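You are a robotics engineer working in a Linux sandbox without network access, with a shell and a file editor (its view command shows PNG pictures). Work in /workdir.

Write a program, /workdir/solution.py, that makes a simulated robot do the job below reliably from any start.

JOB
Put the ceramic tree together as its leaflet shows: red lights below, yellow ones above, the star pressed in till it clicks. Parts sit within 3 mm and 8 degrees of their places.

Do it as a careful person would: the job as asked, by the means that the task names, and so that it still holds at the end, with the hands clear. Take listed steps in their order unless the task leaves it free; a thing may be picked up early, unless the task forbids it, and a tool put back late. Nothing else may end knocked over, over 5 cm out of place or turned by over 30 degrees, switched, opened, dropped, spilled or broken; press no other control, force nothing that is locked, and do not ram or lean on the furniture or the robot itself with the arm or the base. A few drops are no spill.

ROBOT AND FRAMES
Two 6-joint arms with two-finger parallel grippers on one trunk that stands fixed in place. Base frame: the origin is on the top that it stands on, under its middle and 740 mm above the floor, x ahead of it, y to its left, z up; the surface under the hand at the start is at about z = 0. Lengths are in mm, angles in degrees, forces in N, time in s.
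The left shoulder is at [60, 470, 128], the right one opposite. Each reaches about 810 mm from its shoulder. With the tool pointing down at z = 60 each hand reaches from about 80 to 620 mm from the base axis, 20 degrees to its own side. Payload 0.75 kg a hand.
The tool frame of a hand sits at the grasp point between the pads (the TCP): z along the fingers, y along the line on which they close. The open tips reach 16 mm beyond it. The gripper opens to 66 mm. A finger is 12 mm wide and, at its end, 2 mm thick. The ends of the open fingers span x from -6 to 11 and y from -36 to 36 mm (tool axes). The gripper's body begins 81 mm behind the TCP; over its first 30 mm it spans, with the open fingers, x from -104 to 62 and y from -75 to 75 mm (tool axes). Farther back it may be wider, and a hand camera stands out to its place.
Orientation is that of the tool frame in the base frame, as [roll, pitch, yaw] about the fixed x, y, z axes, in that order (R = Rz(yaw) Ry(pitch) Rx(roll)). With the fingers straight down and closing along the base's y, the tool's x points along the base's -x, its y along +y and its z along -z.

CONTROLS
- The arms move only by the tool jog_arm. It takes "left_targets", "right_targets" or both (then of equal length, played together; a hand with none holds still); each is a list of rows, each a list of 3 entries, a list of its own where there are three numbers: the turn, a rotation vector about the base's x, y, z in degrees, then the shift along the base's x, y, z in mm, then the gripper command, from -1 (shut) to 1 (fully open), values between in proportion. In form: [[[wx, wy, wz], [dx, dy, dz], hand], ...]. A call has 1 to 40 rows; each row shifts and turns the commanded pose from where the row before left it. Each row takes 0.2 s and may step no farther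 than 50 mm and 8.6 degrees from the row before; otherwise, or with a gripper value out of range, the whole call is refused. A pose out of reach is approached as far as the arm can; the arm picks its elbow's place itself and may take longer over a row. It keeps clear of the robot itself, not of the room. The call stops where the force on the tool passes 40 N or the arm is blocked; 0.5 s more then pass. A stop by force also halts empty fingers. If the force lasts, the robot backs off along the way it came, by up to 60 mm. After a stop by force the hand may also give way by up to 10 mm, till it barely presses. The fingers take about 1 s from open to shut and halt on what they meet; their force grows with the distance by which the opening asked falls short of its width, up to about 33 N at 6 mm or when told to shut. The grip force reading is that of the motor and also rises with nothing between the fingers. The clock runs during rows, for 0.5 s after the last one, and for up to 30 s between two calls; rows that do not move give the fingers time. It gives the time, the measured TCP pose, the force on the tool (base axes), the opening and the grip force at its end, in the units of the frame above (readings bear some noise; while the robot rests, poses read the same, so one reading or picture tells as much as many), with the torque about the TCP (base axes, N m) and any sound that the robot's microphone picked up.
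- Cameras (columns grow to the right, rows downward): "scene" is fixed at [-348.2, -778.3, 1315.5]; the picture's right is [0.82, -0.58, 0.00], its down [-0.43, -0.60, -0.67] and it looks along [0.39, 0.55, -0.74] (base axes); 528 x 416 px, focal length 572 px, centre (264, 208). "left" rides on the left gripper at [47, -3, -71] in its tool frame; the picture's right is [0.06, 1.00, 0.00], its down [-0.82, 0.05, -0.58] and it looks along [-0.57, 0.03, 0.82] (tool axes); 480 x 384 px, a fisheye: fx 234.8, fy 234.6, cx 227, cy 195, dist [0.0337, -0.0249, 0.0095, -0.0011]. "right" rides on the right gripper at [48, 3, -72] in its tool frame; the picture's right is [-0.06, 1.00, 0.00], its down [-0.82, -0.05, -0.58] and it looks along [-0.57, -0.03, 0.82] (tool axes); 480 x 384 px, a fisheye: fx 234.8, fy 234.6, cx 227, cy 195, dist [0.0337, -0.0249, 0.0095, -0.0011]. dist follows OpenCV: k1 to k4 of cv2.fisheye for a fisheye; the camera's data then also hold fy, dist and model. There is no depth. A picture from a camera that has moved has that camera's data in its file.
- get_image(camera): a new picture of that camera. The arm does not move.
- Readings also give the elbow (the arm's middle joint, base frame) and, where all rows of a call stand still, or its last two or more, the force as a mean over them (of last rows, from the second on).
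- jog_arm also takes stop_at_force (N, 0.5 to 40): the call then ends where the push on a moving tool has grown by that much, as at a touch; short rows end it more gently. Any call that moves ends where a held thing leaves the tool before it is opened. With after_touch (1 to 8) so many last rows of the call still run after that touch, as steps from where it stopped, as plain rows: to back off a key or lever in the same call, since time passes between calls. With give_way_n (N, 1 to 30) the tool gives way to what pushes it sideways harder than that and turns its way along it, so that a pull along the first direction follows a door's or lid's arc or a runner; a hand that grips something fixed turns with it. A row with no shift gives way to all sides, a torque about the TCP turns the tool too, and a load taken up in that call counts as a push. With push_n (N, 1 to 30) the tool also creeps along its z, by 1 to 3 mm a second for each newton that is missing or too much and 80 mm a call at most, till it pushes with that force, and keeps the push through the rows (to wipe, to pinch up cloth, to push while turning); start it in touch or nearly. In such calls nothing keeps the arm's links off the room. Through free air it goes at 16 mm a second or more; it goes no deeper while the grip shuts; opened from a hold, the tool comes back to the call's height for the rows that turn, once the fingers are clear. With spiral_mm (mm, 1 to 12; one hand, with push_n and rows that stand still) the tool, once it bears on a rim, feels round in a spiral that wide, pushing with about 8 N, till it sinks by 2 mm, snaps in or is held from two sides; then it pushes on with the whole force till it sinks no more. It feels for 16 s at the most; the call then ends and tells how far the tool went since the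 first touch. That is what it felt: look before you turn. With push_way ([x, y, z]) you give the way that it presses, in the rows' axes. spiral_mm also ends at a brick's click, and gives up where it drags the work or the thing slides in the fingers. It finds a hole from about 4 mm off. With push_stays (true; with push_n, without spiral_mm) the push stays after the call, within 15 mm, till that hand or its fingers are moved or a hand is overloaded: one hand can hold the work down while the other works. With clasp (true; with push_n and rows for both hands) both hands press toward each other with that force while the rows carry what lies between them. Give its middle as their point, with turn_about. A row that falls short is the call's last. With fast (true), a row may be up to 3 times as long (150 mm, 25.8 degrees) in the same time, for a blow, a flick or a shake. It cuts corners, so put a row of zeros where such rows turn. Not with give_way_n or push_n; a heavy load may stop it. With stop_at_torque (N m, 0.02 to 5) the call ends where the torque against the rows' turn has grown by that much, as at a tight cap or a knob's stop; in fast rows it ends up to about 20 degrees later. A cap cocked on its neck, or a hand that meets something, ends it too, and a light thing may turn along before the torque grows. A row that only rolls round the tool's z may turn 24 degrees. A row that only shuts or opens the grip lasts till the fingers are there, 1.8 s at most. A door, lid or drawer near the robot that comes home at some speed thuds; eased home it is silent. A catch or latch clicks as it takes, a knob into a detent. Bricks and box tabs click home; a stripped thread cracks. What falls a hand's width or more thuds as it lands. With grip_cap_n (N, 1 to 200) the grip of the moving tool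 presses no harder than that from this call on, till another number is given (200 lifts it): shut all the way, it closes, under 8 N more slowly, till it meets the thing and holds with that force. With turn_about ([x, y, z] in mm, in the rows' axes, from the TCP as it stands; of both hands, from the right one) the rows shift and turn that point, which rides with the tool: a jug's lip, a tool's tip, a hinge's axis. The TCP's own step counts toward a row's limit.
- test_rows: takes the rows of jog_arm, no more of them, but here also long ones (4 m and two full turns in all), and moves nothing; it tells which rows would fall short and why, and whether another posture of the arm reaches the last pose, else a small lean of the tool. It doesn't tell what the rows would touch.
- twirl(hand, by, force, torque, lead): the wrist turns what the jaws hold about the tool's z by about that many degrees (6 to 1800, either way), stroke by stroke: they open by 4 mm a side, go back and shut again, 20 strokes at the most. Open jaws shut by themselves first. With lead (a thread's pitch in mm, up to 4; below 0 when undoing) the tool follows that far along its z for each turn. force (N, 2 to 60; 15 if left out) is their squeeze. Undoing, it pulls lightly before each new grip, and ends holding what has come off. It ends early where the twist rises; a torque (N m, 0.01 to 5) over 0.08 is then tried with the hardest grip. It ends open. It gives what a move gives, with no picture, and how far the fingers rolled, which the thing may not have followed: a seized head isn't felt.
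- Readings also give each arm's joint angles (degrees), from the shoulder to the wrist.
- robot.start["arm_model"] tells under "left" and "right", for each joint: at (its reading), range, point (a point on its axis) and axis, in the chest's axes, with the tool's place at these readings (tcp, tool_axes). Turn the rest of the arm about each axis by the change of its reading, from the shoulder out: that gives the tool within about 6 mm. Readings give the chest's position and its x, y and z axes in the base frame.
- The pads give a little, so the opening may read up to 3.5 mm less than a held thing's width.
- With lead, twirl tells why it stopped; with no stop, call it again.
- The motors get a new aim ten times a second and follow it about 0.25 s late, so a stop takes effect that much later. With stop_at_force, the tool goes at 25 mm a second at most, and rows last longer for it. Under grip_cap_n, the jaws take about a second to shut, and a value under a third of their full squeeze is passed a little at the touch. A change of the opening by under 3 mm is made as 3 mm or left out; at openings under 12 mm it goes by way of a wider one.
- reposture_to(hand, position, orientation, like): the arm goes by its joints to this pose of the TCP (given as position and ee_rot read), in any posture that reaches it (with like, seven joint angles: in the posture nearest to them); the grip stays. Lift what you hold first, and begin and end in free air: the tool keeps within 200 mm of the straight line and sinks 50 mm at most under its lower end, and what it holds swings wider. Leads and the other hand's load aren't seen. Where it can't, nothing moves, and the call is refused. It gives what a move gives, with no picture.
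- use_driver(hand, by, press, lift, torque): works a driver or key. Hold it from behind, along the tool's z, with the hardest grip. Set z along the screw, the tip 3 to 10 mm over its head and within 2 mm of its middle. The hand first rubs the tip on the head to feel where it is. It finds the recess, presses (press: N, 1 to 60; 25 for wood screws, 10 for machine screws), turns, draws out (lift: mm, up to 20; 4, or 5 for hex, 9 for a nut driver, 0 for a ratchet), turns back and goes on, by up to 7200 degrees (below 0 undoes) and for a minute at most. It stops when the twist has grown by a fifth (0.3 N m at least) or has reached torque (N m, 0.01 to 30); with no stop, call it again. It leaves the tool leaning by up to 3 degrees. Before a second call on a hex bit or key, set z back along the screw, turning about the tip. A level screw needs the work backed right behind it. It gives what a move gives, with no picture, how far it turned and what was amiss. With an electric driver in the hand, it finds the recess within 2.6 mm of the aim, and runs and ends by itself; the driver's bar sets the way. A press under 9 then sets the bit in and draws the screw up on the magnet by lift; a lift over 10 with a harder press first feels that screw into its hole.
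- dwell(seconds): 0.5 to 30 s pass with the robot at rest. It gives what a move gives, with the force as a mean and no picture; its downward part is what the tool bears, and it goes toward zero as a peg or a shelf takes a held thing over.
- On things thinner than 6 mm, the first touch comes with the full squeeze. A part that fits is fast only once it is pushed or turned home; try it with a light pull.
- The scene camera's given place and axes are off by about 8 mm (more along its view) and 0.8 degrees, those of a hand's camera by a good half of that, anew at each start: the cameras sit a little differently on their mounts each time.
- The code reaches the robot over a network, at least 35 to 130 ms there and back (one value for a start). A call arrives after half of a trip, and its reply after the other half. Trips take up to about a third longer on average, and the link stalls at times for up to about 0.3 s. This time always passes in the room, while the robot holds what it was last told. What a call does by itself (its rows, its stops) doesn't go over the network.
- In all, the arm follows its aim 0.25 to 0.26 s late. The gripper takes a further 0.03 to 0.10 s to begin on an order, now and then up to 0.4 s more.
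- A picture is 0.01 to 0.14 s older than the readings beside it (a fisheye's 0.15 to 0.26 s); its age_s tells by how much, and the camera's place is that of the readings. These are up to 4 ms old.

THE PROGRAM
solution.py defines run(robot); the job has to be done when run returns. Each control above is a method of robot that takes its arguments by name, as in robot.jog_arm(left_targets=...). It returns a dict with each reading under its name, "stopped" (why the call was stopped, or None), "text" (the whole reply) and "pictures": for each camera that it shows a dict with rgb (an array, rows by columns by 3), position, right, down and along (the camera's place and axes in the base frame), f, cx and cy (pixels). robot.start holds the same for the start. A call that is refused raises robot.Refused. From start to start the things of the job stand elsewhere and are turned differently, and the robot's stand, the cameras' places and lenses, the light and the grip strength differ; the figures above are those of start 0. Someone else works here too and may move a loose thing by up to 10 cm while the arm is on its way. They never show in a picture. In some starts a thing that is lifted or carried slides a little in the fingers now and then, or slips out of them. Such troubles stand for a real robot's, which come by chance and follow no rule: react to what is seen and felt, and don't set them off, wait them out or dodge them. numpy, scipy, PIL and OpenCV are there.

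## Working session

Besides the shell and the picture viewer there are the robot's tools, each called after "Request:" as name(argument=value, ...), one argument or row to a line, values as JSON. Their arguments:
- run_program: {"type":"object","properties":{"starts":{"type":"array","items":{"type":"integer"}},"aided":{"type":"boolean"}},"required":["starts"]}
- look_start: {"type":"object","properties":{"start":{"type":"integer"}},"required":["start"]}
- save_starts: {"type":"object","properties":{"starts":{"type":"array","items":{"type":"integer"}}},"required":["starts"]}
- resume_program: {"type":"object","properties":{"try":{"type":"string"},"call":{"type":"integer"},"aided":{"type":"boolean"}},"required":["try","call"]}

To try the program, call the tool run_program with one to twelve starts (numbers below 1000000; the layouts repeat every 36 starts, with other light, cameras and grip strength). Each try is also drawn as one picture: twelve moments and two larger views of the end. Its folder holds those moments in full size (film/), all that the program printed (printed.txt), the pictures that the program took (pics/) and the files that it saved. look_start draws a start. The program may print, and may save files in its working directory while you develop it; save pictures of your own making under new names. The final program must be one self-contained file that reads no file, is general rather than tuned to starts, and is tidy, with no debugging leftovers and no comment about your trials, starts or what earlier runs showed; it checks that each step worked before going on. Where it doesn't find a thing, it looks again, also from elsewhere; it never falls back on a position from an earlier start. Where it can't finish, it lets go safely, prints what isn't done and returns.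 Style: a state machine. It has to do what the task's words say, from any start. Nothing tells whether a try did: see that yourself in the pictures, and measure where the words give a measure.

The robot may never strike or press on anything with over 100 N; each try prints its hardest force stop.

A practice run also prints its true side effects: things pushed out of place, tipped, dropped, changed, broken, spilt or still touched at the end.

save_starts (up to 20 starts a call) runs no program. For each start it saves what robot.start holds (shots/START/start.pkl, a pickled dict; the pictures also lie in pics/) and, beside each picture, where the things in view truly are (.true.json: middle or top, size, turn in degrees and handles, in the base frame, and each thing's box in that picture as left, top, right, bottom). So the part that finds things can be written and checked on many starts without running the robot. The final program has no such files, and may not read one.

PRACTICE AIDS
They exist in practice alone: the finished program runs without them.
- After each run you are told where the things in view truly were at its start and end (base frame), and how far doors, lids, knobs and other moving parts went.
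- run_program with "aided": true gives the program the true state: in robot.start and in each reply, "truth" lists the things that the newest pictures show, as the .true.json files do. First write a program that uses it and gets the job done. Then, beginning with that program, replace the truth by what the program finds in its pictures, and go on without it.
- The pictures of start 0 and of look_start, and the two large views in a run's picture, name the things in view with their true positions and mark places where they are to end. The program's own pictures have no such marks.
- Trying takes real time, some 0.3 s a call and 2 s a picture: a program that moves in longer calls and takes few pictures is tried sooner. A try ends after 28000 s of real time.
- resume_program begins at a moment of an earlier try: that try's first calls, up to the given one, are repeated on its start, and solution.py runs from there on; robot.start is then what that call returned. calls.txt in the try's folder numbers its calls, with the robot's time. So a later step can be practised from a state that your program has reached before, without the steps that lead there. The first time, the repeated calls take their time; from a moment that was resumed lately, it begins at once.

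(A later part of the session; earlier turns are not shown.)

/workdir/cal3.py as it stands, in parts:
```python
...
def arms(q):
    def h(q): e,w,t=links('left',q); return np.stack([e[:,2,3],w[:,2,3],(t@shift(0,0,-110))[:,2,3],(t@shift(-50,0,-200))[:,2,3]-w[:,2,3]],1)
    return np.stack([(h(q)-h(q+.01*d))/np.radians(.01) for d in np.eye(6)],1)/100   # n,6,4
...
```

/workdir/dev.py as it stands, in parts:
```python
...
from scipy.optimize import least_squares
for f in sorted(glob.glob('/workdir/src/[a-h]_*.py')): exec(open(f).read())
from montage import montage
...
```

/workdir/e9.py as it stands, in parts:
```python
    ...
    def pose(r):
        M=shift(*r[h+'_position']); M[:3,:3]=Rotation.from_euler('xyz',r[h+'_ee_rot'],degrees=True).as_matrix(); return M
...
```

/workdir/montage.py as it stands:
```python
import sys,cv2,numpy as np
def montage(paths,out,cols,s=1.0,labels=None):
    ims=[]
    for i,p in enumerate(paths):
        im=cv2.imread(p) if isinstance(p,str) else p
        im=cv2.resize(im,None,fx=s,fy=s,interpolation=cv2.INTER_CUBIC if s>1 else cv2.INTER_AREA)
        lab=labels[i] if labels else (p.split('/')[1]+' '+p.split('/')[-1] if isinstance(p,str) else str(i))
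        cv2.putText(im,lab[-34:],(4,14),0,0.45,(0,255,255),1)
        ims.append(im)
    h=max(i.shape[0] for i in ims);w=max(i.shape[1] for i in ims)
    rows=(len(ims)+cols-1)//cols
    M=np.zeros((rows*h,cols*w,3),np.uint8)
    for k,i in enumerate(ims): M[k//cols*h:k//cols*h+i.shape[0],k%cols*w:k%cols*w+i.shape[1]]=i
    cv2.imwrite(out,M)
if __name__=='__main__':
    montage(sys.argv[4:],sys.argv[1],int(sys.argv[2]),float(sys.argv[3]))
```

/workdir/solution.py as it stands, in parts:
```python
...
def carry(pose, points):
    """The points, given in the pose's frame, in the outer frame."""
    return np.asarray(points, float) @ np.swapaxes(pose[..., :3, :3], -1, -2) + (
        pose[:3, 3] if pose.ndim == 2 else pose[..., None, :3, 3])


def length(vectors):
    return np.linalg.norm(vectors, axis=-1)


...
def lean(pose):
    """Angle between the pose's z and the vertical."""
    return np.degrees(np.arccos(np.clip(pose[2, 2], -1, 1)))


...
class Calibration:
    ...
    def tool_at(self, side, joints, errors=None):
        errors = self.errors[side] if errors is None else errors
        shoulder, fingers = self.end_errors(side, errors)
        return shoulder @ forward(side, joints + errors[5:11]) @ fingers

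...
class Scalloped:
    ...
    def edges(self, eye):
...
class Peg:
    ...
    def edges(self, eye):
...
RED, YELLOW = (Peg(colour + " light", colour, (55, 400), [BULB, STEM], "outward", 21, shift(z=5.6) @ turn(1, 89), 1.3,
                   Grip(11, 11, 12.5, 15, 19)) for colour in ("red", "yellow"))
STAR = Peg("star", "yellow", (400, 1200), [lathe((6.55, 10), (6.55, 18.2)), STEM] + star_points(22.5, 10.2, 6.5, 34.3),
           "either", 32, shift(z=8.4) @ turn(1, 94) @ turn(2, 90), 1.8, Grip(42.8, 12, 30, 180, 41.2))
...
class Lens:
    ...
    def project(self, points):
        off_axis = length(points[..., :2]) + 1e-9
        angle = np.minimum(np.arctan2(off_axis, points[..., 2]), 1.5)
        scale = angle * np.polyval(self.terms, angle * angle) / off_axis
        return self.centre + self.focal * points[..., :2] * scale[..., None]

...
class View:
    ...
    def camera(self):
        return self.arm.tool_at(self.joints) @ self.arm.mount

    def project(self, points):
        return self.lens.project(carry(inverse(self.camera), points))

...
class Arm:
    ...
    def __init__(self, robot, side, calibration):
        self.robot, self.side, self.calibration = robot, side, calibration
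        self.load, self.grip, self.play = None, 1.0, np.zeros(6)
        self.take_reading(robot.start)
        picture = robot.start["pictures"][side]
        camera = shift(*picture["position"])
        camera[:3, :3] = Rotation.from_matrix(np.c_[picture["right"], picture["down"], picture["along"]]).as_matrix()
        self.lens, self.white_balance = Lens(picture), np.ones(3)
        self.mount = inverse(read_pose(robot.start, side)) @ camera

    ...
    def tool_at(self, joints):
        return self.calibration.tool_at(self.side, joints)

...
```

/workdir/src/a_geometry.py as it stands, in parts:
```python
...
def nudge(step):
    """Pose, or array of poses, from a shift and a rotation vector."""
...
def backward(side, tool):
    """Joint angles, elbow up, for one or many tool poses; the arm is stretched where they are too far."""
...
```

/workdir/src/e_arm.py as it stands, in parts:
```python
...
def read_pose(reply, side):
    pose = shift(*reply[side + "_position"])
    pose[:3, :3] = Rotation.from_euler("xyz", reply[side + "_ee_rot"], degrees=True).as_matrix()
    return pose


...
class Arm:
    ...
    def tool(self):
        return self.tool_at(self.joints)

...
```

View /workdir/runs/017_start25/film.png

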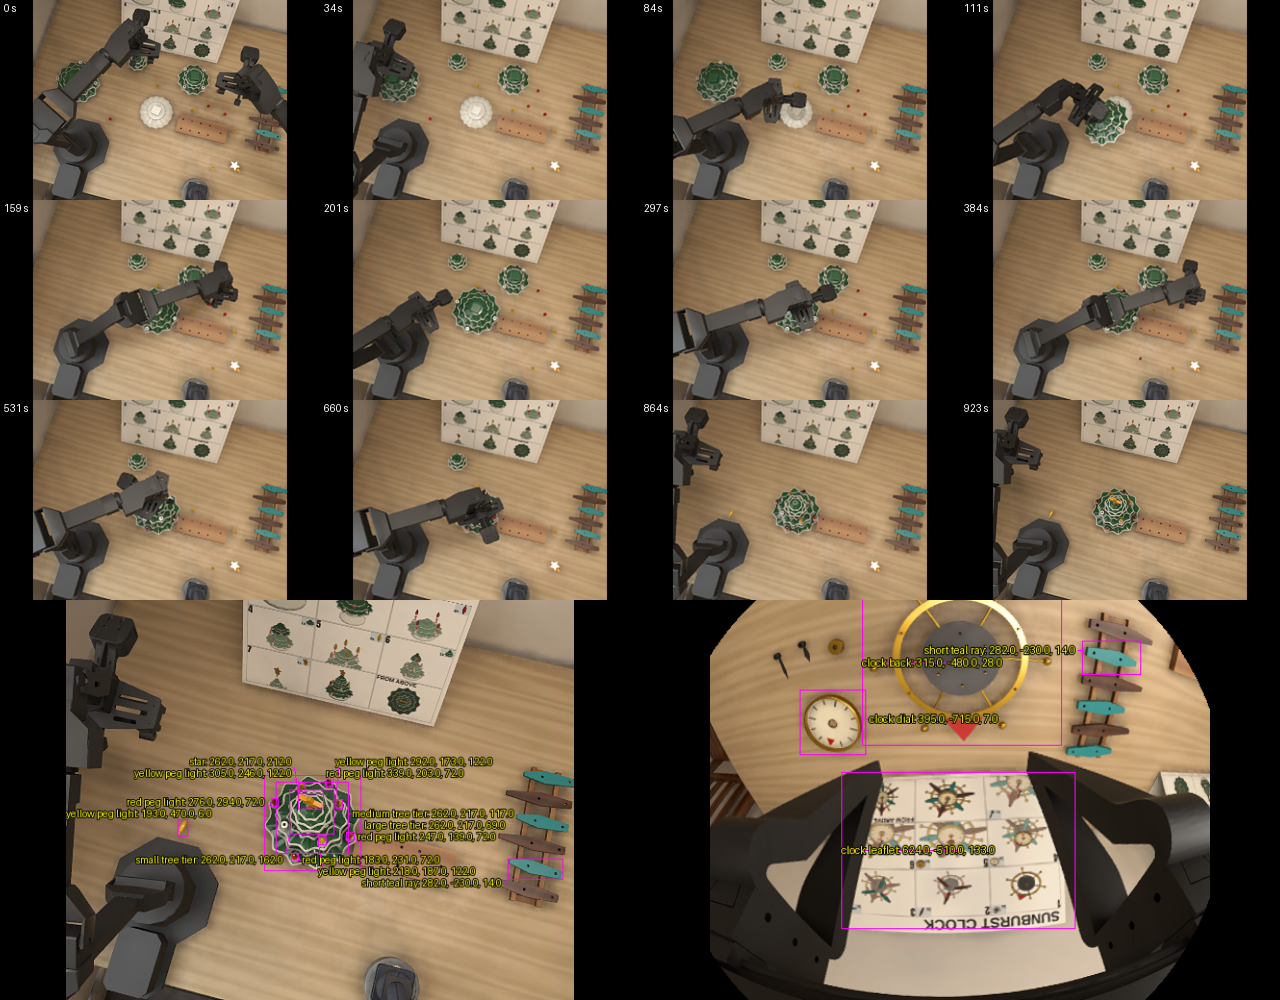

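```bash
cd /workdir; ls runs/017_start25 | head -20; cp solution.py runs/017_start25/sol.py; cat > replay.py <<'EOF'
"""replay a recorded run offline: ns,b,rob=load(run); rob.hook(name,kw,reply)"""
import pickle,cv2,numpy as np,sys,os,glob
from montage import montage
np.set_printoptions(precision=2,suppress=True,linewidth=200)
class End(Exception): pass
class Fake:
    class Refused(Exception): pass
    def __init__(s,run):
        s.start,s.log=pickle.load(open(run+'/rec.pkl','rb')); s.i=0; s.truth=None; s.stop=10**9
    def __getattr__(s,name):
        def call(**kw):
            if s.i>=min(len(s.log),s.stop): raise End()
            n,k,r=s.log[s.i]; s.i+=1
            if n!=name: print('diverged at',s.i,n,name); raise End()
            if isinstance(r,str): raise s.Refused(r)
            r=dict(r)
            if r.get('pictures'): r['pictures']={c:dict(p,rgb=cv2.imdecode(p['rgb'],1)) for c,p in r['pictures'].items()}; s.truth=r.get('truth')
            return r
        return call
def folder(run): return run if os.path.isdir(run) else glob.glob(f'/workdir/runs/{run}*')[0]
def load(run,current=False):
    run=folder(run); ns={}
    src=''.join(open(f).read() for f in sorted(glob.glob('/workdir/src/[a-h]_*.py'))) if current else open(run+'/sol.py' if os.path.exists(run+'/sol.py') else run+'/solution.py').read()
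    exec(src,ns); rob=Fake(run); b=ns.get('Dev',ns['Builder'])(rob); return ns,b,rob
def play(b):
    try: b.run()
    except End: pass
def record_views(run):
    """every look with the builder's state"""
    ns,b,rob=load(run); V=[]; old=b.look
    def look(*a,**k):
        load=b.arm.load; before=load and load.in_hand
        v=old(*a,**k); v.call=rob.i; v.truth=rob.truth; v.step=b.step; v.load=load and load.shape; v.before=before; v.in_hand=load and load.in_hand
        v.parts=[(p.shape,p.pose.copy(),p.mounted) for p in b.room.parts if p.in_hand is None]; v.by=sys._getframe(1).f_code.co_name; V.append(v); return v
    b.look=look; play(b); return ns,b,rob,V
def canvas(v,s=2): return cv2.resize(np.ascontiguousarray(np.clip(v.rgb,0,255).astype(np.uint8)[...,::-1]),None,fx=s,fy=s,interpolation=cv2.INTER_CUBIC)
def dots(im,uv,s=2,col=(255,0,255),r=1):
    for u in np.asarray(uv).reshape(-1,2):
        if np.all(np.abs(u)<2000): cv2.circle(im,tuple(np.round(((u+.5)*s-.5)*8).astype(int).tolist()),int(r*8),col,-1,cv2.LINE_AA,3)
def outline(ns,v,im,shape,pose,s,col=(255,0,255)):
    P,_=shape.edges((np.linalg.inv(pose)@v.camera)[:3,3]); dots(im,v.project(ns['carry'](pose,P)),s,col)
def show(ns,v,s=3,r=70,c=None,marks=True):
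    im=canvas(v,s)
    if v.load and marks: outline(ns,v,im,v.load,v.arm.tool_at(v.joints)@v.in_hand,s,(255,255,0))
    if marks:
        for sh,p,m in v.parts:
            if np.linalg.norm(p[:3,3]-v.camera[:3,3])<330 and (sh is v.step.carrier or not hasattr(sh,'rims') or sh is v.step.shape): outline(ns,v,im,sh,p,s)
    if r:
        c=np.clip((227,205) if c is None else c,r,[480-r,384-r]).astype(int); im=im[(c[1]-r)*s:(c[1]+r)*s,(c[0]-r)*s:(c[0]+r)*s]
    return np.ascontiguousarray(im)
EOF
cat > r1.py <<'EOF'
from replay import *
ns,b,rob,V=record_views('017_start25'); globals().update({k:v for k,v in ns.items() if k[0]!='_' and k not in('run',)})
for i,(n,k,r) in enumerate(rob.log):
    t=r['text'] if not isinstance(r,str) else r
    if any(w in t for w in('click','sound','thud','heard')): print(i,[l for l in t.split('\n') if any(w in l for w in('click','sound','thud','heard'))])
for v in V:
    if v.load in (RED,YELLOW,STAR):
        T=v.arm.tool_at(v.joints); P=T@v.in_hand; nm={RED:'red peg light',YELLOW:'yellow peg light',STAR:'star'}[v.load]
        t=min([t for t in v.truth if t['name']==nm],key=lambda t:length(np.array(t['centre'])-P[:3,3]))
        print(v.call,v.by[:6],v.load.name[0],'op',v.opening,'tip in tool',v.in_hand[:3,3].round(1),'d',(v.in_hand-v.before)[:3,3].round(1),'lean',round(lean(P),1),'true tilt',t['tilt'],'mid-true',(carry(P,[0,0,v.load.height/2])-t['centre']).round(1))
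pickle.dump(None,open('tmp/x','wb'))
S=[v for v in V if v.call in (127,130,131,132,133,138,153,325,328,329,330,331,332,333,334,335,336,337,338,339,343) ]
montage([show(ns,v) for v in S][:9],'tmp/a.png',3,1,[f'{v.call} {v.by}' for v in S])
EOF
python3 r1.py; python3 -c "
import pickle;s,l=pickle.load(open('/workdir/runs/017_start25/rec.pkl','rb'));print(l[505][2]['text']); print(l[503][2].get('truth',l[504][2].get('truth')))" | cut -c1-700
```

```text
calls.txt
film
film.png
pics
printed.txt
rec.pkl
solution.py
trace.txt
red light: the stem missed the socket
red light: the stem missed the socket
yellow light: the stem missed the socket
The tree is put together.
73 grasp r op 10.8 tip in tool [ 2.6 -0.1 26.6] d [ 0.8  0.  -1. ] lean 1.5 true tilt 1 mid-true [ 1.5 -1.4  1.4]
75 insert r op 10.8 tip in tool [ 2.7 -0.5 26.6] d [ 0.1 -0.4 -0.1] lean 4.8 true tilt 2 mid-true [1.8 0.7 0.6]
79 aim_at r op 10.8 tip in tool [ 2.9 -0.8 26.1] d [ 0.3 -0.3 -0.5] lean 0.8 true tilt 3 mid-true [1.3 0.6 1.5]
83 insert r op 10.8 tip in tool [ 3.  -0.6 25.9] d [ 0.   0.2 -0.1] lean 0.3 true tilt 3 mid-true [ 1.1 -0.1  1.7]
102 grasp r op 10.8 tip in tool [ 3.2  0.2 24.2] d [ 0.5  0.2 -1.7] lean 1.1 true tilt 1 mid-true [1.4 0.6 1.7]
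104 set_do r op 10.8 tip in tool [ 3.3  0.3 23.8] d [ 0.2  0.1 -0.4] lean 1.0 true tilt 1 mid-true [0.8 1.3 2.5]
123 grasp r op 10.8 tip in tool [ 5.6  0.2 26.3] d [ 0.3  0.  -0.5] lean 0.8 true tilt 0 mid-true [ 2.5 -0.3  0.4]
127 insert r op 10.8 tip in tool [ 5.7  0.2 25.6] d [ 0.1  0.1 -0.7] lean 1.5 true tilt 2 mid-true [ 1.8 -1.6  0.2]
129 aim_at r op 10.8 tip in tool [ 5.8  0.1 25.2] d [ 0.1 -0.2 -0.4] lean 0.3 true tilt 1 mid-true [ 2.1 -1.1  1.2]
138 insert r op 10.8 tip in tool [ 6.   0.3 25. ] d [ 0.2  0.2 -0.2] lean 0.6 true tilt 0 mid-true [ 1.1 -2.3  1.6]
141 insert r op 10.8 tip in tool [ 6.   0.1 24.5] d [ 0.  -0.1 -0.5] lean 0.6 true tilt 0 mid-true [ 2.3 -1.8  1.7]
144 aim_at r op 10.8 tip in tool [ 6.1  0.1 24.5] d [ 0.1 -0.   0. ] lean 0.5 true tilt 0 mid-true [ 1.5 -1.7  1.7]
153 insert r op 10.8 tip in tool [ 6.1  0.1 24.4] d [-0.   0.  -0.1] lean 0.2 true tilt 0 mid-true [ 1.6 -1.7  1.8]
158 set_do r op 10.8 tip in tool [ 6.1  0.  24.3] d [ 0.  -0.1 -0.1] lean 2.1 true tilt 2 mid-true [ 3.5 -1.2  3.1]
182 grasp r op 11.0 tip in tool [ 9.8  1.8 31.1] d [-0.5  1.6 -3.6] lean 5.5 true tilt 6 mid-true [-1.1 -0.7  2.3]
184 insert r op 11.0 tip in tool [10.3  1.9 29.4] d [ 0.5  0.  -1.7] lean 2.9 true tilt 1 mid-true [ 0.9 -3.5  3.8]
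186 aim_at r op 11.0 tip in tool [10.4  1.8 28.9] d [ 0.1 -0.1 -0.5] lean 0.7 true tilt 4 mid-true [ 2.3 -4.2  3.8]
194 insert r op 11.0 tip in tool [10.9  1.8 29. ] d [ 0.5 -0.   0.1] lean 1.4 true tilt 4 mid-true [ 2.  -4.3  4.2]
215 grasp r op 10.8 tip in tool [ 5.2 -0.3 23.5] d [ 0.3 -0.6 -2.8] lean 2.9 true tilt 3 mid-true [2.4 1.7 2.7]
217 set_do r op 10.8 tip in tool [ 5.6 -0.3 22.3] d [ 0.5 -0.  -1.2] lean 2.2 true tilt 2 mid-true [-0.2  1.9  3. ]
237 grasp r op 10.8 tip in tool [ 9.7  0.  25.1] d [ 0.3 -0.1 -2.6] lean 3.1 true tilt 0 mid-true [3.8 1.8 2.4]
239 insert r op 10.8 tip in tool [10.1  0.1 23.7] d [ 0.5  0.1 -1.4] lean 1.5 true tilt 3 mid-true [ 6.6 -0.7  5. ]
241 aim_at r op 10.8 tip in tool [10.2  0.1 23.5] d [ 0.1 -0.  -0.2] lean 0.2 true tilt 4 mid-true [6.6 0.3 4.8]
245 insert r op 10.8 tip in tool [10.5 -0.2 23. ] d [ 0.2 -0.3 -0.5] lean 0.5 true tilt 4 mid-true [6.4 0.3 5.1]
262 grasp r op 10.8 tip in tool [ 5.5  0.3 27.5] d [ 0.5 -0.1 -1. ] lean 0.2 true tilt 1 mid-true [ 2.6 -0.3  1.5]
264 insert r op 10.8 tip in tool [ 5.3  0.3 28.1] d [-0.3 -0.   0.6] lean 2.2 true tilt 1 mid-true [2.5 0.3 0.9]
266 aim_at r op 10.8 tip in tool [ 5.3  0.3 28.1] d [0. 0. 0.] lean 0.4 true tilt 1 mid-true [2.1 0.5 0.3]
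269 insert r op 10.8 tip in tool [ 5.3  0.3 28.1] d [0. 0. 0.] lean 0.7 true tilt 1 mid-true [ 2.4  0.2 -0.4]
322 grasp y op 10.8 tip in tool [11.2 -0.  26.4] d [ 0.3 -0.  -1.2] lean 2.5 true tilt 1 mid-true [ 3.  -0.5  0.9]
325 insert y op 10.8 tip in tool [11.1  0.  26.1] d [-0.1  0.1 -0.3] lean 2.7 true tilt 4 mid-true [ 2.1  1.1 -0.2]
328 aim_at y op 10.8 tip in tool [11.6  0.1 25.2] d [ 0.5  0.1 -0.9] lean 0.4 true tilt 2 mid-true [1.3 1.6 1.3]
336 insert y op 10.8 tip in tool [11.7 -0.1 25.2] d [ 0.1 -0.2  0.1] lean 2.1 true tilt 3 mid-true [1.1 1.3 1.5]
360 grasp y op 10.8 tip in tool [ 7.9  0.2 27.6] d [-0.7  0.2 -0.2] lean 1.9 true tilt 1 mid-true [ 2.3 -0.2 -0.2]
362 insert y op 10.8 tip in tool [ 8.4  0.3 26.4] d [ 0.5  0.1 -1.1] lean 0.2 true tilt 2 mid-true [4.4 0.7 1.1]
366 aim_at y op 10.8 tip in tool [ 8.6  0.5 25.9] d [ 0.3  0.2 -0.5] lean 0.5 true tilt 2 mid-true [3.7 1.2 1.7]
375 insert y op 10.8 tip in tool [ 6.6  0.2 27.7] d [-2.  -0.3  1.8] lean 1.6 true tilt 2 mid-true [2.9 0.2 0.2]
393 grasp y op 10.8 tip in tool [ 6.2 -0.  27.5] d [-0.5  0.1 -0. ] lean 0.3 true tilt 1 mid-true [2.2 0.3 0.6]
395 insert y op 10.8 tip in tool [ 6.1  0.  27.6] d [-0.1  0.   0.1] lean 1.2 true tilt 2 mid-true [ 1.9  0.3 -0.3]
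399 aim_at y op 10.8 tip in tool [ 6.8 -0.1 26.9] d [ 0.7 -0.2 -0.7] lean 0.6 true tilt 1 mid-true [1.5 0.7 0.5]
408 insert y op 10.8 tip in tool [ 6.1 -0.3 27.3] d [-0.7 -0.2  0.4] lean 1.4 true tilt 0 mid-true [ 2.1 -0.1 -0.6]
411 insert y op 10.8 tip in tool [ 6.3 -0.1 27.3] d [ 0.2  0.3 -0. ] lean 0.5 true tilt 1 mid-true [2.3 0.4 0.2]
413 aim_at y op 10.8 tip in tool [ 6.4  0.  27.2] d [ 0.1  0.1 -0.1] lean 0.8 true tilt 2 mid-true [ 1.3  0.9 -0.3]
416 insert y op 10.8 tip in tool [ 3.8  0.1 29. ] d [-2.6  0.1  1.8] lean 2.2 true tilt 1 mid-true [ 3.1 -1.2 -1.7]
433 grasp y op 11.0 tip in tool [15.6 -0.2 26.1] d [-0.3 -0.2  0.9] lean 4.3 true tilt 1 mid-true [ 2.8 -0.2 -0.2]
435 insert y op 11.0 tip in tool [15.7 -0.  25.8] d [ 0.1  0.2 -0.3] lean 0.8 true tilt 4 mid-true [ 3.7  0.2 -0.6]
438 aim_at y op 11.0 tip in tool [15.8 -0.  25.1] d [ 0.1  0.  -0.7] lean 1.5 true tilt 2 mid-true [4.7 0.5 0.1]
442 insert y op 11.0 tip in tool [11.7  0.  26.5] d [-4.   0.1  1.5] lean 11.9 true tilt 4 mid-true [4.5 0.  1.6]
499 grasp s op 42.1 tip in tool [-32.9   0.5  30.6] d [ 0.6  0.4 -1.3] lean 93.6 true tilt 93 mid-true [ 2.5 -0.4  0.7]
501 insert s op 42.1 tip in tool [-32.9   0.5  30.6] d [-0.  0.  0.] lean 2.4 true tilt 2 mid-true [ 2.4 -0.2 -1.6]
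503 aim_at s op 42.1 tip in tool [-32.9   0.5  30.6] d [0. 0. 0.] lean 0.4 true tilt 1 mid-true [ 2.9  0.3 -1.5]
506 insert s op 42.1 tip in tool [-32.8   0.4  30.9] d [ 0.1 -0.1  0.4] lean 0.3 true tilt 0 mid-true [ 2.9 -0.5 -1.1]
taken
[{'name': 'tree base', 'centre': [262.0, 217.0, 26.0], 'size': [131.0, 131.0, 51.0], 'yaw': -100.0, 'tilt': 0, 'foot_top_z': [0.0, 51.0]}, {'name': 'large tree tier', 'centre': [261.0, 217.0, 69.0], 'size': [178.0, 178.0, 65.0], 'yaw': 80.0, 'tilt': 0, 'foot_top_z': [36.0, 101.0]}, {'name': 'red peg light', 'centre': [247.0, 139.0, 72.0], 'size': [12.0, 12.0, 38.0], 'yaw': 28.0, 'tilt': 0, 'foot_top_z': [53.0, 91.0]}, {'name': 'red peg light', 'centre': [339.0, 203.0, 72.0], 'size': [12.0, 12.0, 38.0], 'yaw': -34.0, 'tilt': 0, 'foot_top_z': [53.0, 91.0]}, {'name': 'red peg light', 'centre': [276.0, 294.0, 72.0], 'size': [12.0, 12.0, 38.0], 'yaw': -157.0, 'tilt': 0, 'foot_top_z': [53.0, 91.0]
```

View /workdir/tmp/a.png

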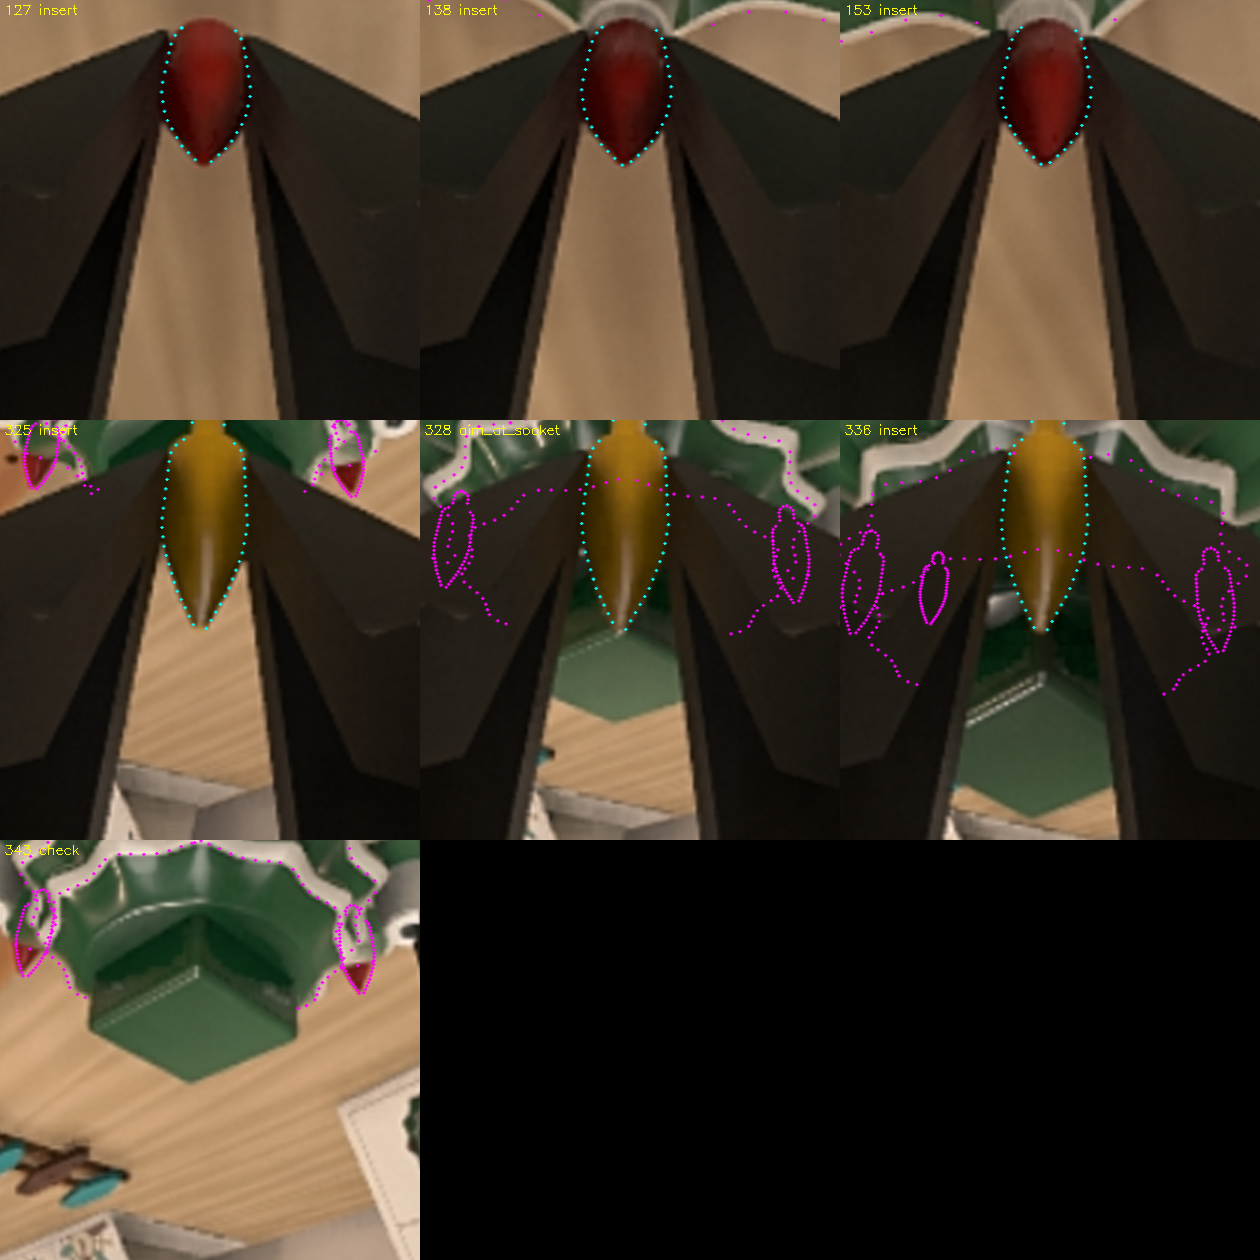

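```bash
cd /workdir; cat > r2.py <<'EOF'
from replay import *
ns,b,rob=load(sys.argv[1]); G=ns; globals().update({k:v for k,v in ns.items() if k[0]!='_' and k not in('run',)})
cur={}
oa=b.aim_at_socket
def aim(seat):
    s=oa(seat); cur['seat']=s; cur['ih']=b.arm.load.in_hand; print('aim',rob.i,'hole-pred',(s-seat)[:3,3].round(1),'handtilt',round(180-lean(b.arm.tool))); return s
b.aim_at_socket=aim
for arm in b.arms.values():
    def mk(arm,oj=arm.jog):
        def jog(rows,**k):
            r=oj(rows,**k)
            if 'seat' in cur and arm.load and any(a<=rob.i<=c for a,c in W):
                tip=(arm.tool@cur['ih'])[:3,3]-cur['seat'][:3,3]; print('   ',rob.i,'tip',tip.round(1),'F',r[arm.side+'_wrist_force'],r['stopped'] or '')
            return r
        arm.jog=jog
    mk(arm)
W=eval(sys.argv[2])
play(b)
for a,c in W:
    for i in range(a,c+3):
        n,k,r=rob.log[i]
        if n=='get_image': print(i+1,[(t['name'][:6],t['centre'],t['tilt']) for t in r['truth'] if t['tilt']>0 and t['name']!='star' and 'leaf' not in t['name']])
EOF
python3 r2.py 017_start25 "[(129,138),(328,341),(399,408),(438,445)]"; cat > r3.py <<'EOF'
from replay import *
ns,b,rob,V=record_views(sys.argv[1]); C=eval(sys.argv[2]); S=[v for v in V if v.call in C]
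montage([show(ns,v,2,100,(227,140)) for v in S],'tmp/a.png',3,1,[f'{v.call} {v.by}' for v in S])
EOF
python3 r3.py 017_start25 "(328,336,343,442,503,506)" >/dev/null
```

```text
aim 79 hole-pred [0.  0.1 0.9] handtilt 13
aim 129 hole-pred [0.  0.1 0.1] handtilt 0
    130 tip [-0.6  0.  15. ] F [0.9, -0.5, 1.4] 
    131 tip [-0.6 -0.4 12.5] F [1.0, 0.0, 2.1] 
    132 tip [-1.4  0.5 11.8] F [-2.0, 2.0, 0.2] 
    133 tip [-0.7  0.9 12.5] F [-0.4, 0.3, -2.7] 
    134 tip [-0.4  0.7 13. ] F [-1.8, 0.7, -2.7] 
    135 tip [ 0.2  0.2 14.5] F [2.1, -2.1, -0.1] 
    136 tip [ 2.  -0.5  8.8] F [0.4, -0.1, 4.9] 
    137 tip [-0.2 -0.4  4.2] F [0.2, -0.5, 1.1] 
red light: the stem missed the socket
aim 144 hole-pred [ 0.2 -0.3  0.6] handtilt 1
red light: the stem missed the socket
aim 186 hole-pred [-0.  -0.2 -0.2] handtilt 10
aim 241 hole-pred [-0.1  0.   0.3] handtilt 8
aim 266 hole-pred [-0.3  0.1 -0.1] handtilt 1
aim 328 hole-pred [-0.2  0.4  0.5] handtilt 23
    329 tip [ 1.8 -0.3 15.1] F [0.2, -1.0, 2.4] 
    330 tip [ 0.8 -1.2 13. ] F [-0.4, -0.2, 0.1] 
    331 tip [-1.3  0.6 14. ] F [2.0, -2.9, 1.1] 
    332 tip [-0.3 -0.  13.5] F [-2.3, 1.0, -0.3] 
    333 tip [0.4 0.8 7.5] F [-0.7, 2.7, 8.7] 
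    334 tip [ 1.1 -0.8  6.9] F [-1.1, 1.9, 10.0] 
    335 tip [-0.6 -0.9  7.3] F [1.1, -0.6, -2.2] 
    337 tip [ 0.3 -2.5  3.5] F [1.3, -2.6, 4.0] 
    338 tip [ 0.  -1.4  1.8] F [3.0, -6.4, 1.5] 
    339 tip [-0.5 -0.8  0.2] F [1.7, -3.8, 4.2] 
aim 366 hole-pred [-0.  -0.1  0.4] handtilt 11
aim 399 hole-pred [0.  0.  0.3] handtilt 11
    400 tip [ 0.4  0.2 14.5] F [0.0, -0.4, 2.9] 
    401 tip [ 0.4  0.2 13.2] F [0.7, -0.7, 2.0] 
    402 tip [-0.1  0.6 11.9] F [-1.6, 2.9, -0.7] 
    403 tip [-1.   1.3 12. ] F [-0.3, 0.2, -2.8] 
    404 tip [-1.3 -0.6 12.7] F [-0.3, 0.5, -1.8] 
    405 tip [-0.2 -0.8 13.9] F [0.4, 0.0, -3.0] 
    406 tip [ 2.9 -1.7  9.9] F [1.2, -2.6, 4.9] 
    407 tip [ 2.6 -0.9 10.9] F [0.3, -0.4, -2.0] 
yellow light: the stem missed the socket
aim 413 hole-pred [-0.   0.2 -0. ] handtilt 10
aim 438 hole-pred [ 0.4  0.6 -0.4] handtilt 38
    439 tip [ 1.7 -1.7 14.4] F [1.1, -0.5, 1.9] 
    440 tip [ 0.2 -0.2 13.1] F [-0.9, 0.9, 0.6] 
    441 tip [-0.2  0.4  5.7] F [0.8, -0.9, 2.1] 
    443 tip [0.4 0.6 1. ] F [2.0, 0.8, 6.5] 
aim 503 hole-pred [ 0.1  0.1 -0.3] handtilt 64
The tree is put together.
138 []
141 []
336 [('medium', [258.0, 221.0, 122.0], 13), ('yellow', [233.0, 257.0, 127.0], 3)]
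343 [('yellow', [193.0, 470.0, 6.0], 89)]
408 [('medium', [261.0, 216.0, 117.0], 1), ('yellow', [218.0, 186.0, 122.0], 1), ('yellow', [193.0, 470.0, 6.0], 89)]
411 [('yellow', [193.0, 470.0, 6.0], 89), ('yellow', [293.0, 172.0, 180.0], 1)]
442 [('yellow', [193.0, 470.0, 6.0], 89), ('yellow', [303.0, 246.0, 126.0], 4)]
447 [('yellow', [193.0, 470.0, 6.0], 89)]
```

View /workdir/tmp/a.png

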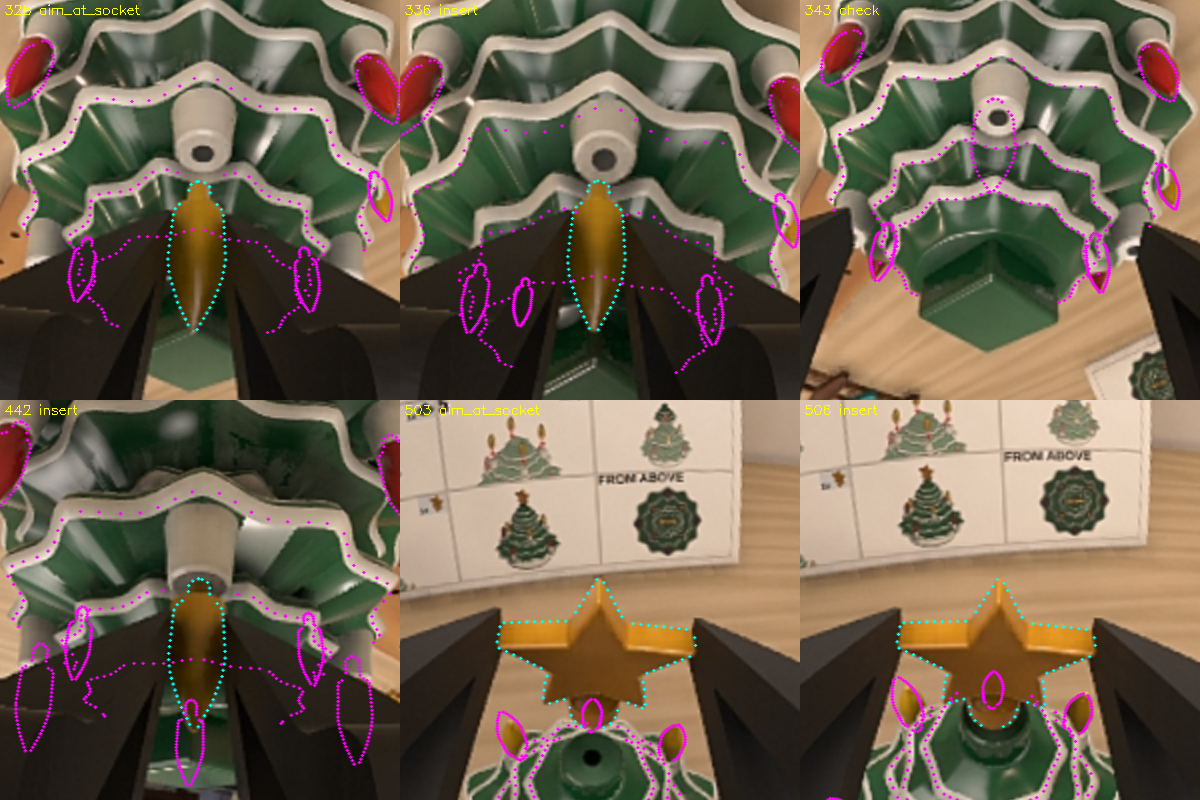

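```bash
cd /workdir; cat > m1.py <<'EOF'
from dev import *
from replay import folder
def series(run,side='left'):
    start,log=pickle.load(open(folder(run)+'/rec.pkl','rb')); C=read_pose(start,side); out=[]
    for i,(n,k,r) in enumerate(log):
        if n!='jog_arm' or side+'_targets' not in k or isinstance(r,str): continue
        Q=[]; mv=[]
        for w,d,g in k[side+'_targets']:
            C=np.c_[(nudge(np.r_[0,0,0,w])@C)[:,:3],C[:,3]+np.r_[d,0]]; Q.append(C); mv.append(any(w) or any(d))
        out.append(dict(i=i+1,C=np.array(Q),mv=np.array(mv),q=backward(side,read_pose(r,side)),M=read_pose(r,side),F=np.array(r[side+'_wrist_force']),op=r[side+'_opening'],stop=r['stopped'],ja=np.array(r[side+'_joint angles'])))
    return out
if __name__=='__main__':
    S=series(sys.argv[1]); prev=None
    for s in S:
        c=backward('left',s['C'][-1])
        if prev is not None and any(a<=s['i']<=b for a,b in eval(sys.argv[2])): print(s['i'],len(s['C']),'dc',c-prev[0],'dq',s['q']-prev[1],'c-q',c-s['q'])
        prev=c,s['q']
EOF
python3 m1.py 017_start25 "[(124,135),(324,333),(396,405)]"
```

```text
124 40 dc [ 15.31 -11.17 -10.56   2.08  25.04 -98.77] dq [ 15.64 -11.49 -11.36   1.37  23.99 -98.1 ] c-q [-0.55 -0.94  1.05  1.01 -0.92 -1.06]
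125 40 dc [  28.9    -9.35    9.97   -4.19   -1.05 -150.82] dq [  27.36   -9.46    9.96   -2.14   -0.84 -152.62] c-q [ 0.99 -0.83  1.07 -1.04 -1.12  0.74]
126 12 dc [  0.91   2.92   8.66  -0.14 -11.07  -4.7 ] dq [  1.27   2.     8.6   -0.2  -10.63  -4.72] c-q [ 0.64  0.09  1.12 -0.98 -1.56  0.76]
128 5 dc [ 0.91  1.22  6.51  0.29 -9.11  0.9 ] dq [ 0.56  1.19  6.74  0.43 -9.41  0.06] c-q [ 0.98  0.11  0.89 -1.12 -1.26  1.6 ]
130 3 dc [-0.42  1.51  0.58 -0.61 -1.73 -0.  ] dq [ 0.05  1.15  0.56 -0.75 -1.48  0.29] c-q [ 0.51  0.47  0.91 -0.98 -1.51  1.31]
131 3 dc [-0.28  0.32 -0.01  0.5  -0.23 -0.42] dq [-0.37  0.21  0.32  0.45 -0.68 -0.09] c-q [ 0.61  0.57  0.58 -0.93 -1.06  0.97]
132 3 dc [ 0.26  0.11 -0.63  0.    0.51 -0.25] dq [ 0.05  0.24 -0.09 -0.04  0.39 -0.13] c-q [ 0.82  0.45  0.05 -0.89 -0.95  0.85]
133 3 dc [ 0.11 -0.95 -0.19 -0.01  0.01 -0.09] dq [ 0.09  0.   -0.18  0.1   0.22 -0.35] c-q [ 0.83 -0.5   0.04 -1.   -1.16  1.12]
134 3 dc [ 0.03 -0.12 -0.08 -0.3  -0.11  0.27] dq [ 0.01  0.02 -0.13 -0.    0.11  0.01] c-q [ 0.85 -0.64  0.08 -1.3  -1.39  1.39]
135 3 dc [-0.01 -0.16  0.61 -0.05 -0.23  0.22] dq [-0.01 -0.32  0.03 -0.01 -0.16 -0.01] c-q [ 0.86 -0.48  0.66 -1.35 -1.46  1.62]
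324 9 dc [  0.96   0.6   10.74  -0.19 -11.16  -1.34] dq [  0.67  -1.13  11.43   0.57 -10.62  -2.47] c-q [  3.1    1.68   4.68  -1.35   2.28 144.65]
326 5 dc [  2.97   1.98   7.62  -3.76 -10.4    4.69] dq [  2.69   0.47   8.66  -3.9  -10.06   3.73] c-q [  3.38   3.19   3.64  -1.21   1.94 145.61]
327 3 dc [ 0.01  0.28 -1.02  0.03  0.11  0.19] dq [ 0.28  0.27 -0.03 -0.46 -0.29  1.1 ] c-q [  3.11   3.2    2.66  -0.71   2.35 144.7 ]
329 3 dc [-0.02  2.13  0.84  0.07 -1.35 -0.17] dq [-0.03  1.67  0.18  0.47 -1.   -0.6 ] c-q [  3.12   3.66   3.32  -1.12   2.   145.13]
330 3 dc [ 0.05  0.11  0.22 -0.42  0.12  0.43] dq [-0.09  0.33  0.13 -0.3  -0.21 -0.15] c-q [  3.26   3.43   3.41  -1.23   2.33 145.71]
331 3 dc [ 0.16 -1.02  0.14 -0.13  0.36  0.6 ] dq [ 0.25 -0.55  0.16 -0.53  0.56  1.21] c-q [  3.17   2.96   3.39  -0.83   2.12 145.11]
332 3 dc [-0.31  0.88 -0.62  0.3  -0.3  -0.63] dq [ 0.03  0.19 -0.01  0.03 -0.3   0.11] c-q [  2.82   3.65   2.78  -0.56   2.12 144.36]
333 3 dc [-0.04  1.    1.62  0.09 -2.   -0.36] dq [ 0.01  0.44  0.88  0.32 -1.26 -0.61] c-q [  2.78   4.2    3.52  -0.8    1.38 144.61]
396 5 dc [ 0.55  3.    6.59 -1.77 -7.88  2.18] dq [ 0.56  0.62  7.7  -1.75 -7.88  1.13] c-q [  3.32   2.61   3.79  -3.57   1.75 146.03]
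397 3 dc [ 0.01  0.43 -0.91  0.32  0.23  0.19] dq [ 0.02  0.53 -0.07 -0.07  0.03  0.43] c-q [  3.3    2.51   2.95  -3.18   1.95 145.79]
398 3 dc [ 0.07 -0.09 -0.24  0.12 -0.01 -0.17] dq [-0.    0.08 -0.29  0.3  -0.25 -0.03] c-q [  3.38   2.34   2.99  -3.36   2.19 145.65]
400 3 dc [-0.27  0.87  1.9   0.27 -2.32 -0.26] dq [ 0.04  0.26  1.59  0.19 -2.12 -0.04] c-q [  3.07   2.94   3.3   -3.28   1.99 145.43]
401 3 dc [-0.08  0.16  0.01 -0.   -0.03 -0.28] dq [ 0.    0.07  0.17  0.01 -0.25 -0.01] c-q [  2.99   3.03   3.14  -3.29   2.21 145.17]
402 3 dc [-0.07  0.03 -0.55 -0.04  0.3  -0.26] dq [-0.04  0.23 -0.07  0.03  0.26 -0.54] c-q [  2.96   2.82   2.66  -3.36   2.26 145.45]
403 3 dc [-0.02 -1.04 -0.05 -0.07  0.1   0.31] dq [-0.21 -0.03 -0.01  0.31  0.3  -0.25] c-q [  3.15   1.81   2.62  -3.74   2.06 146.01]
404 3 dc [ 0.21 -0.12 -0.16 -0.3  -0.16  0.52] dq [ 0.11  0.   -0.12 -0.61 -0.2   0.79] c-q [  3.25   1.68   2.58  -3.43   2.09 145.74]
405 3 dc [ 0.06 -0.13  0.    0.27 -0.07 -0.34] dq [ 0.08  0.02 -0.25  0.04  0.14 -0.12] c-q [  3.22   1.54   2.83  -3.19   1.88 145.52]
```

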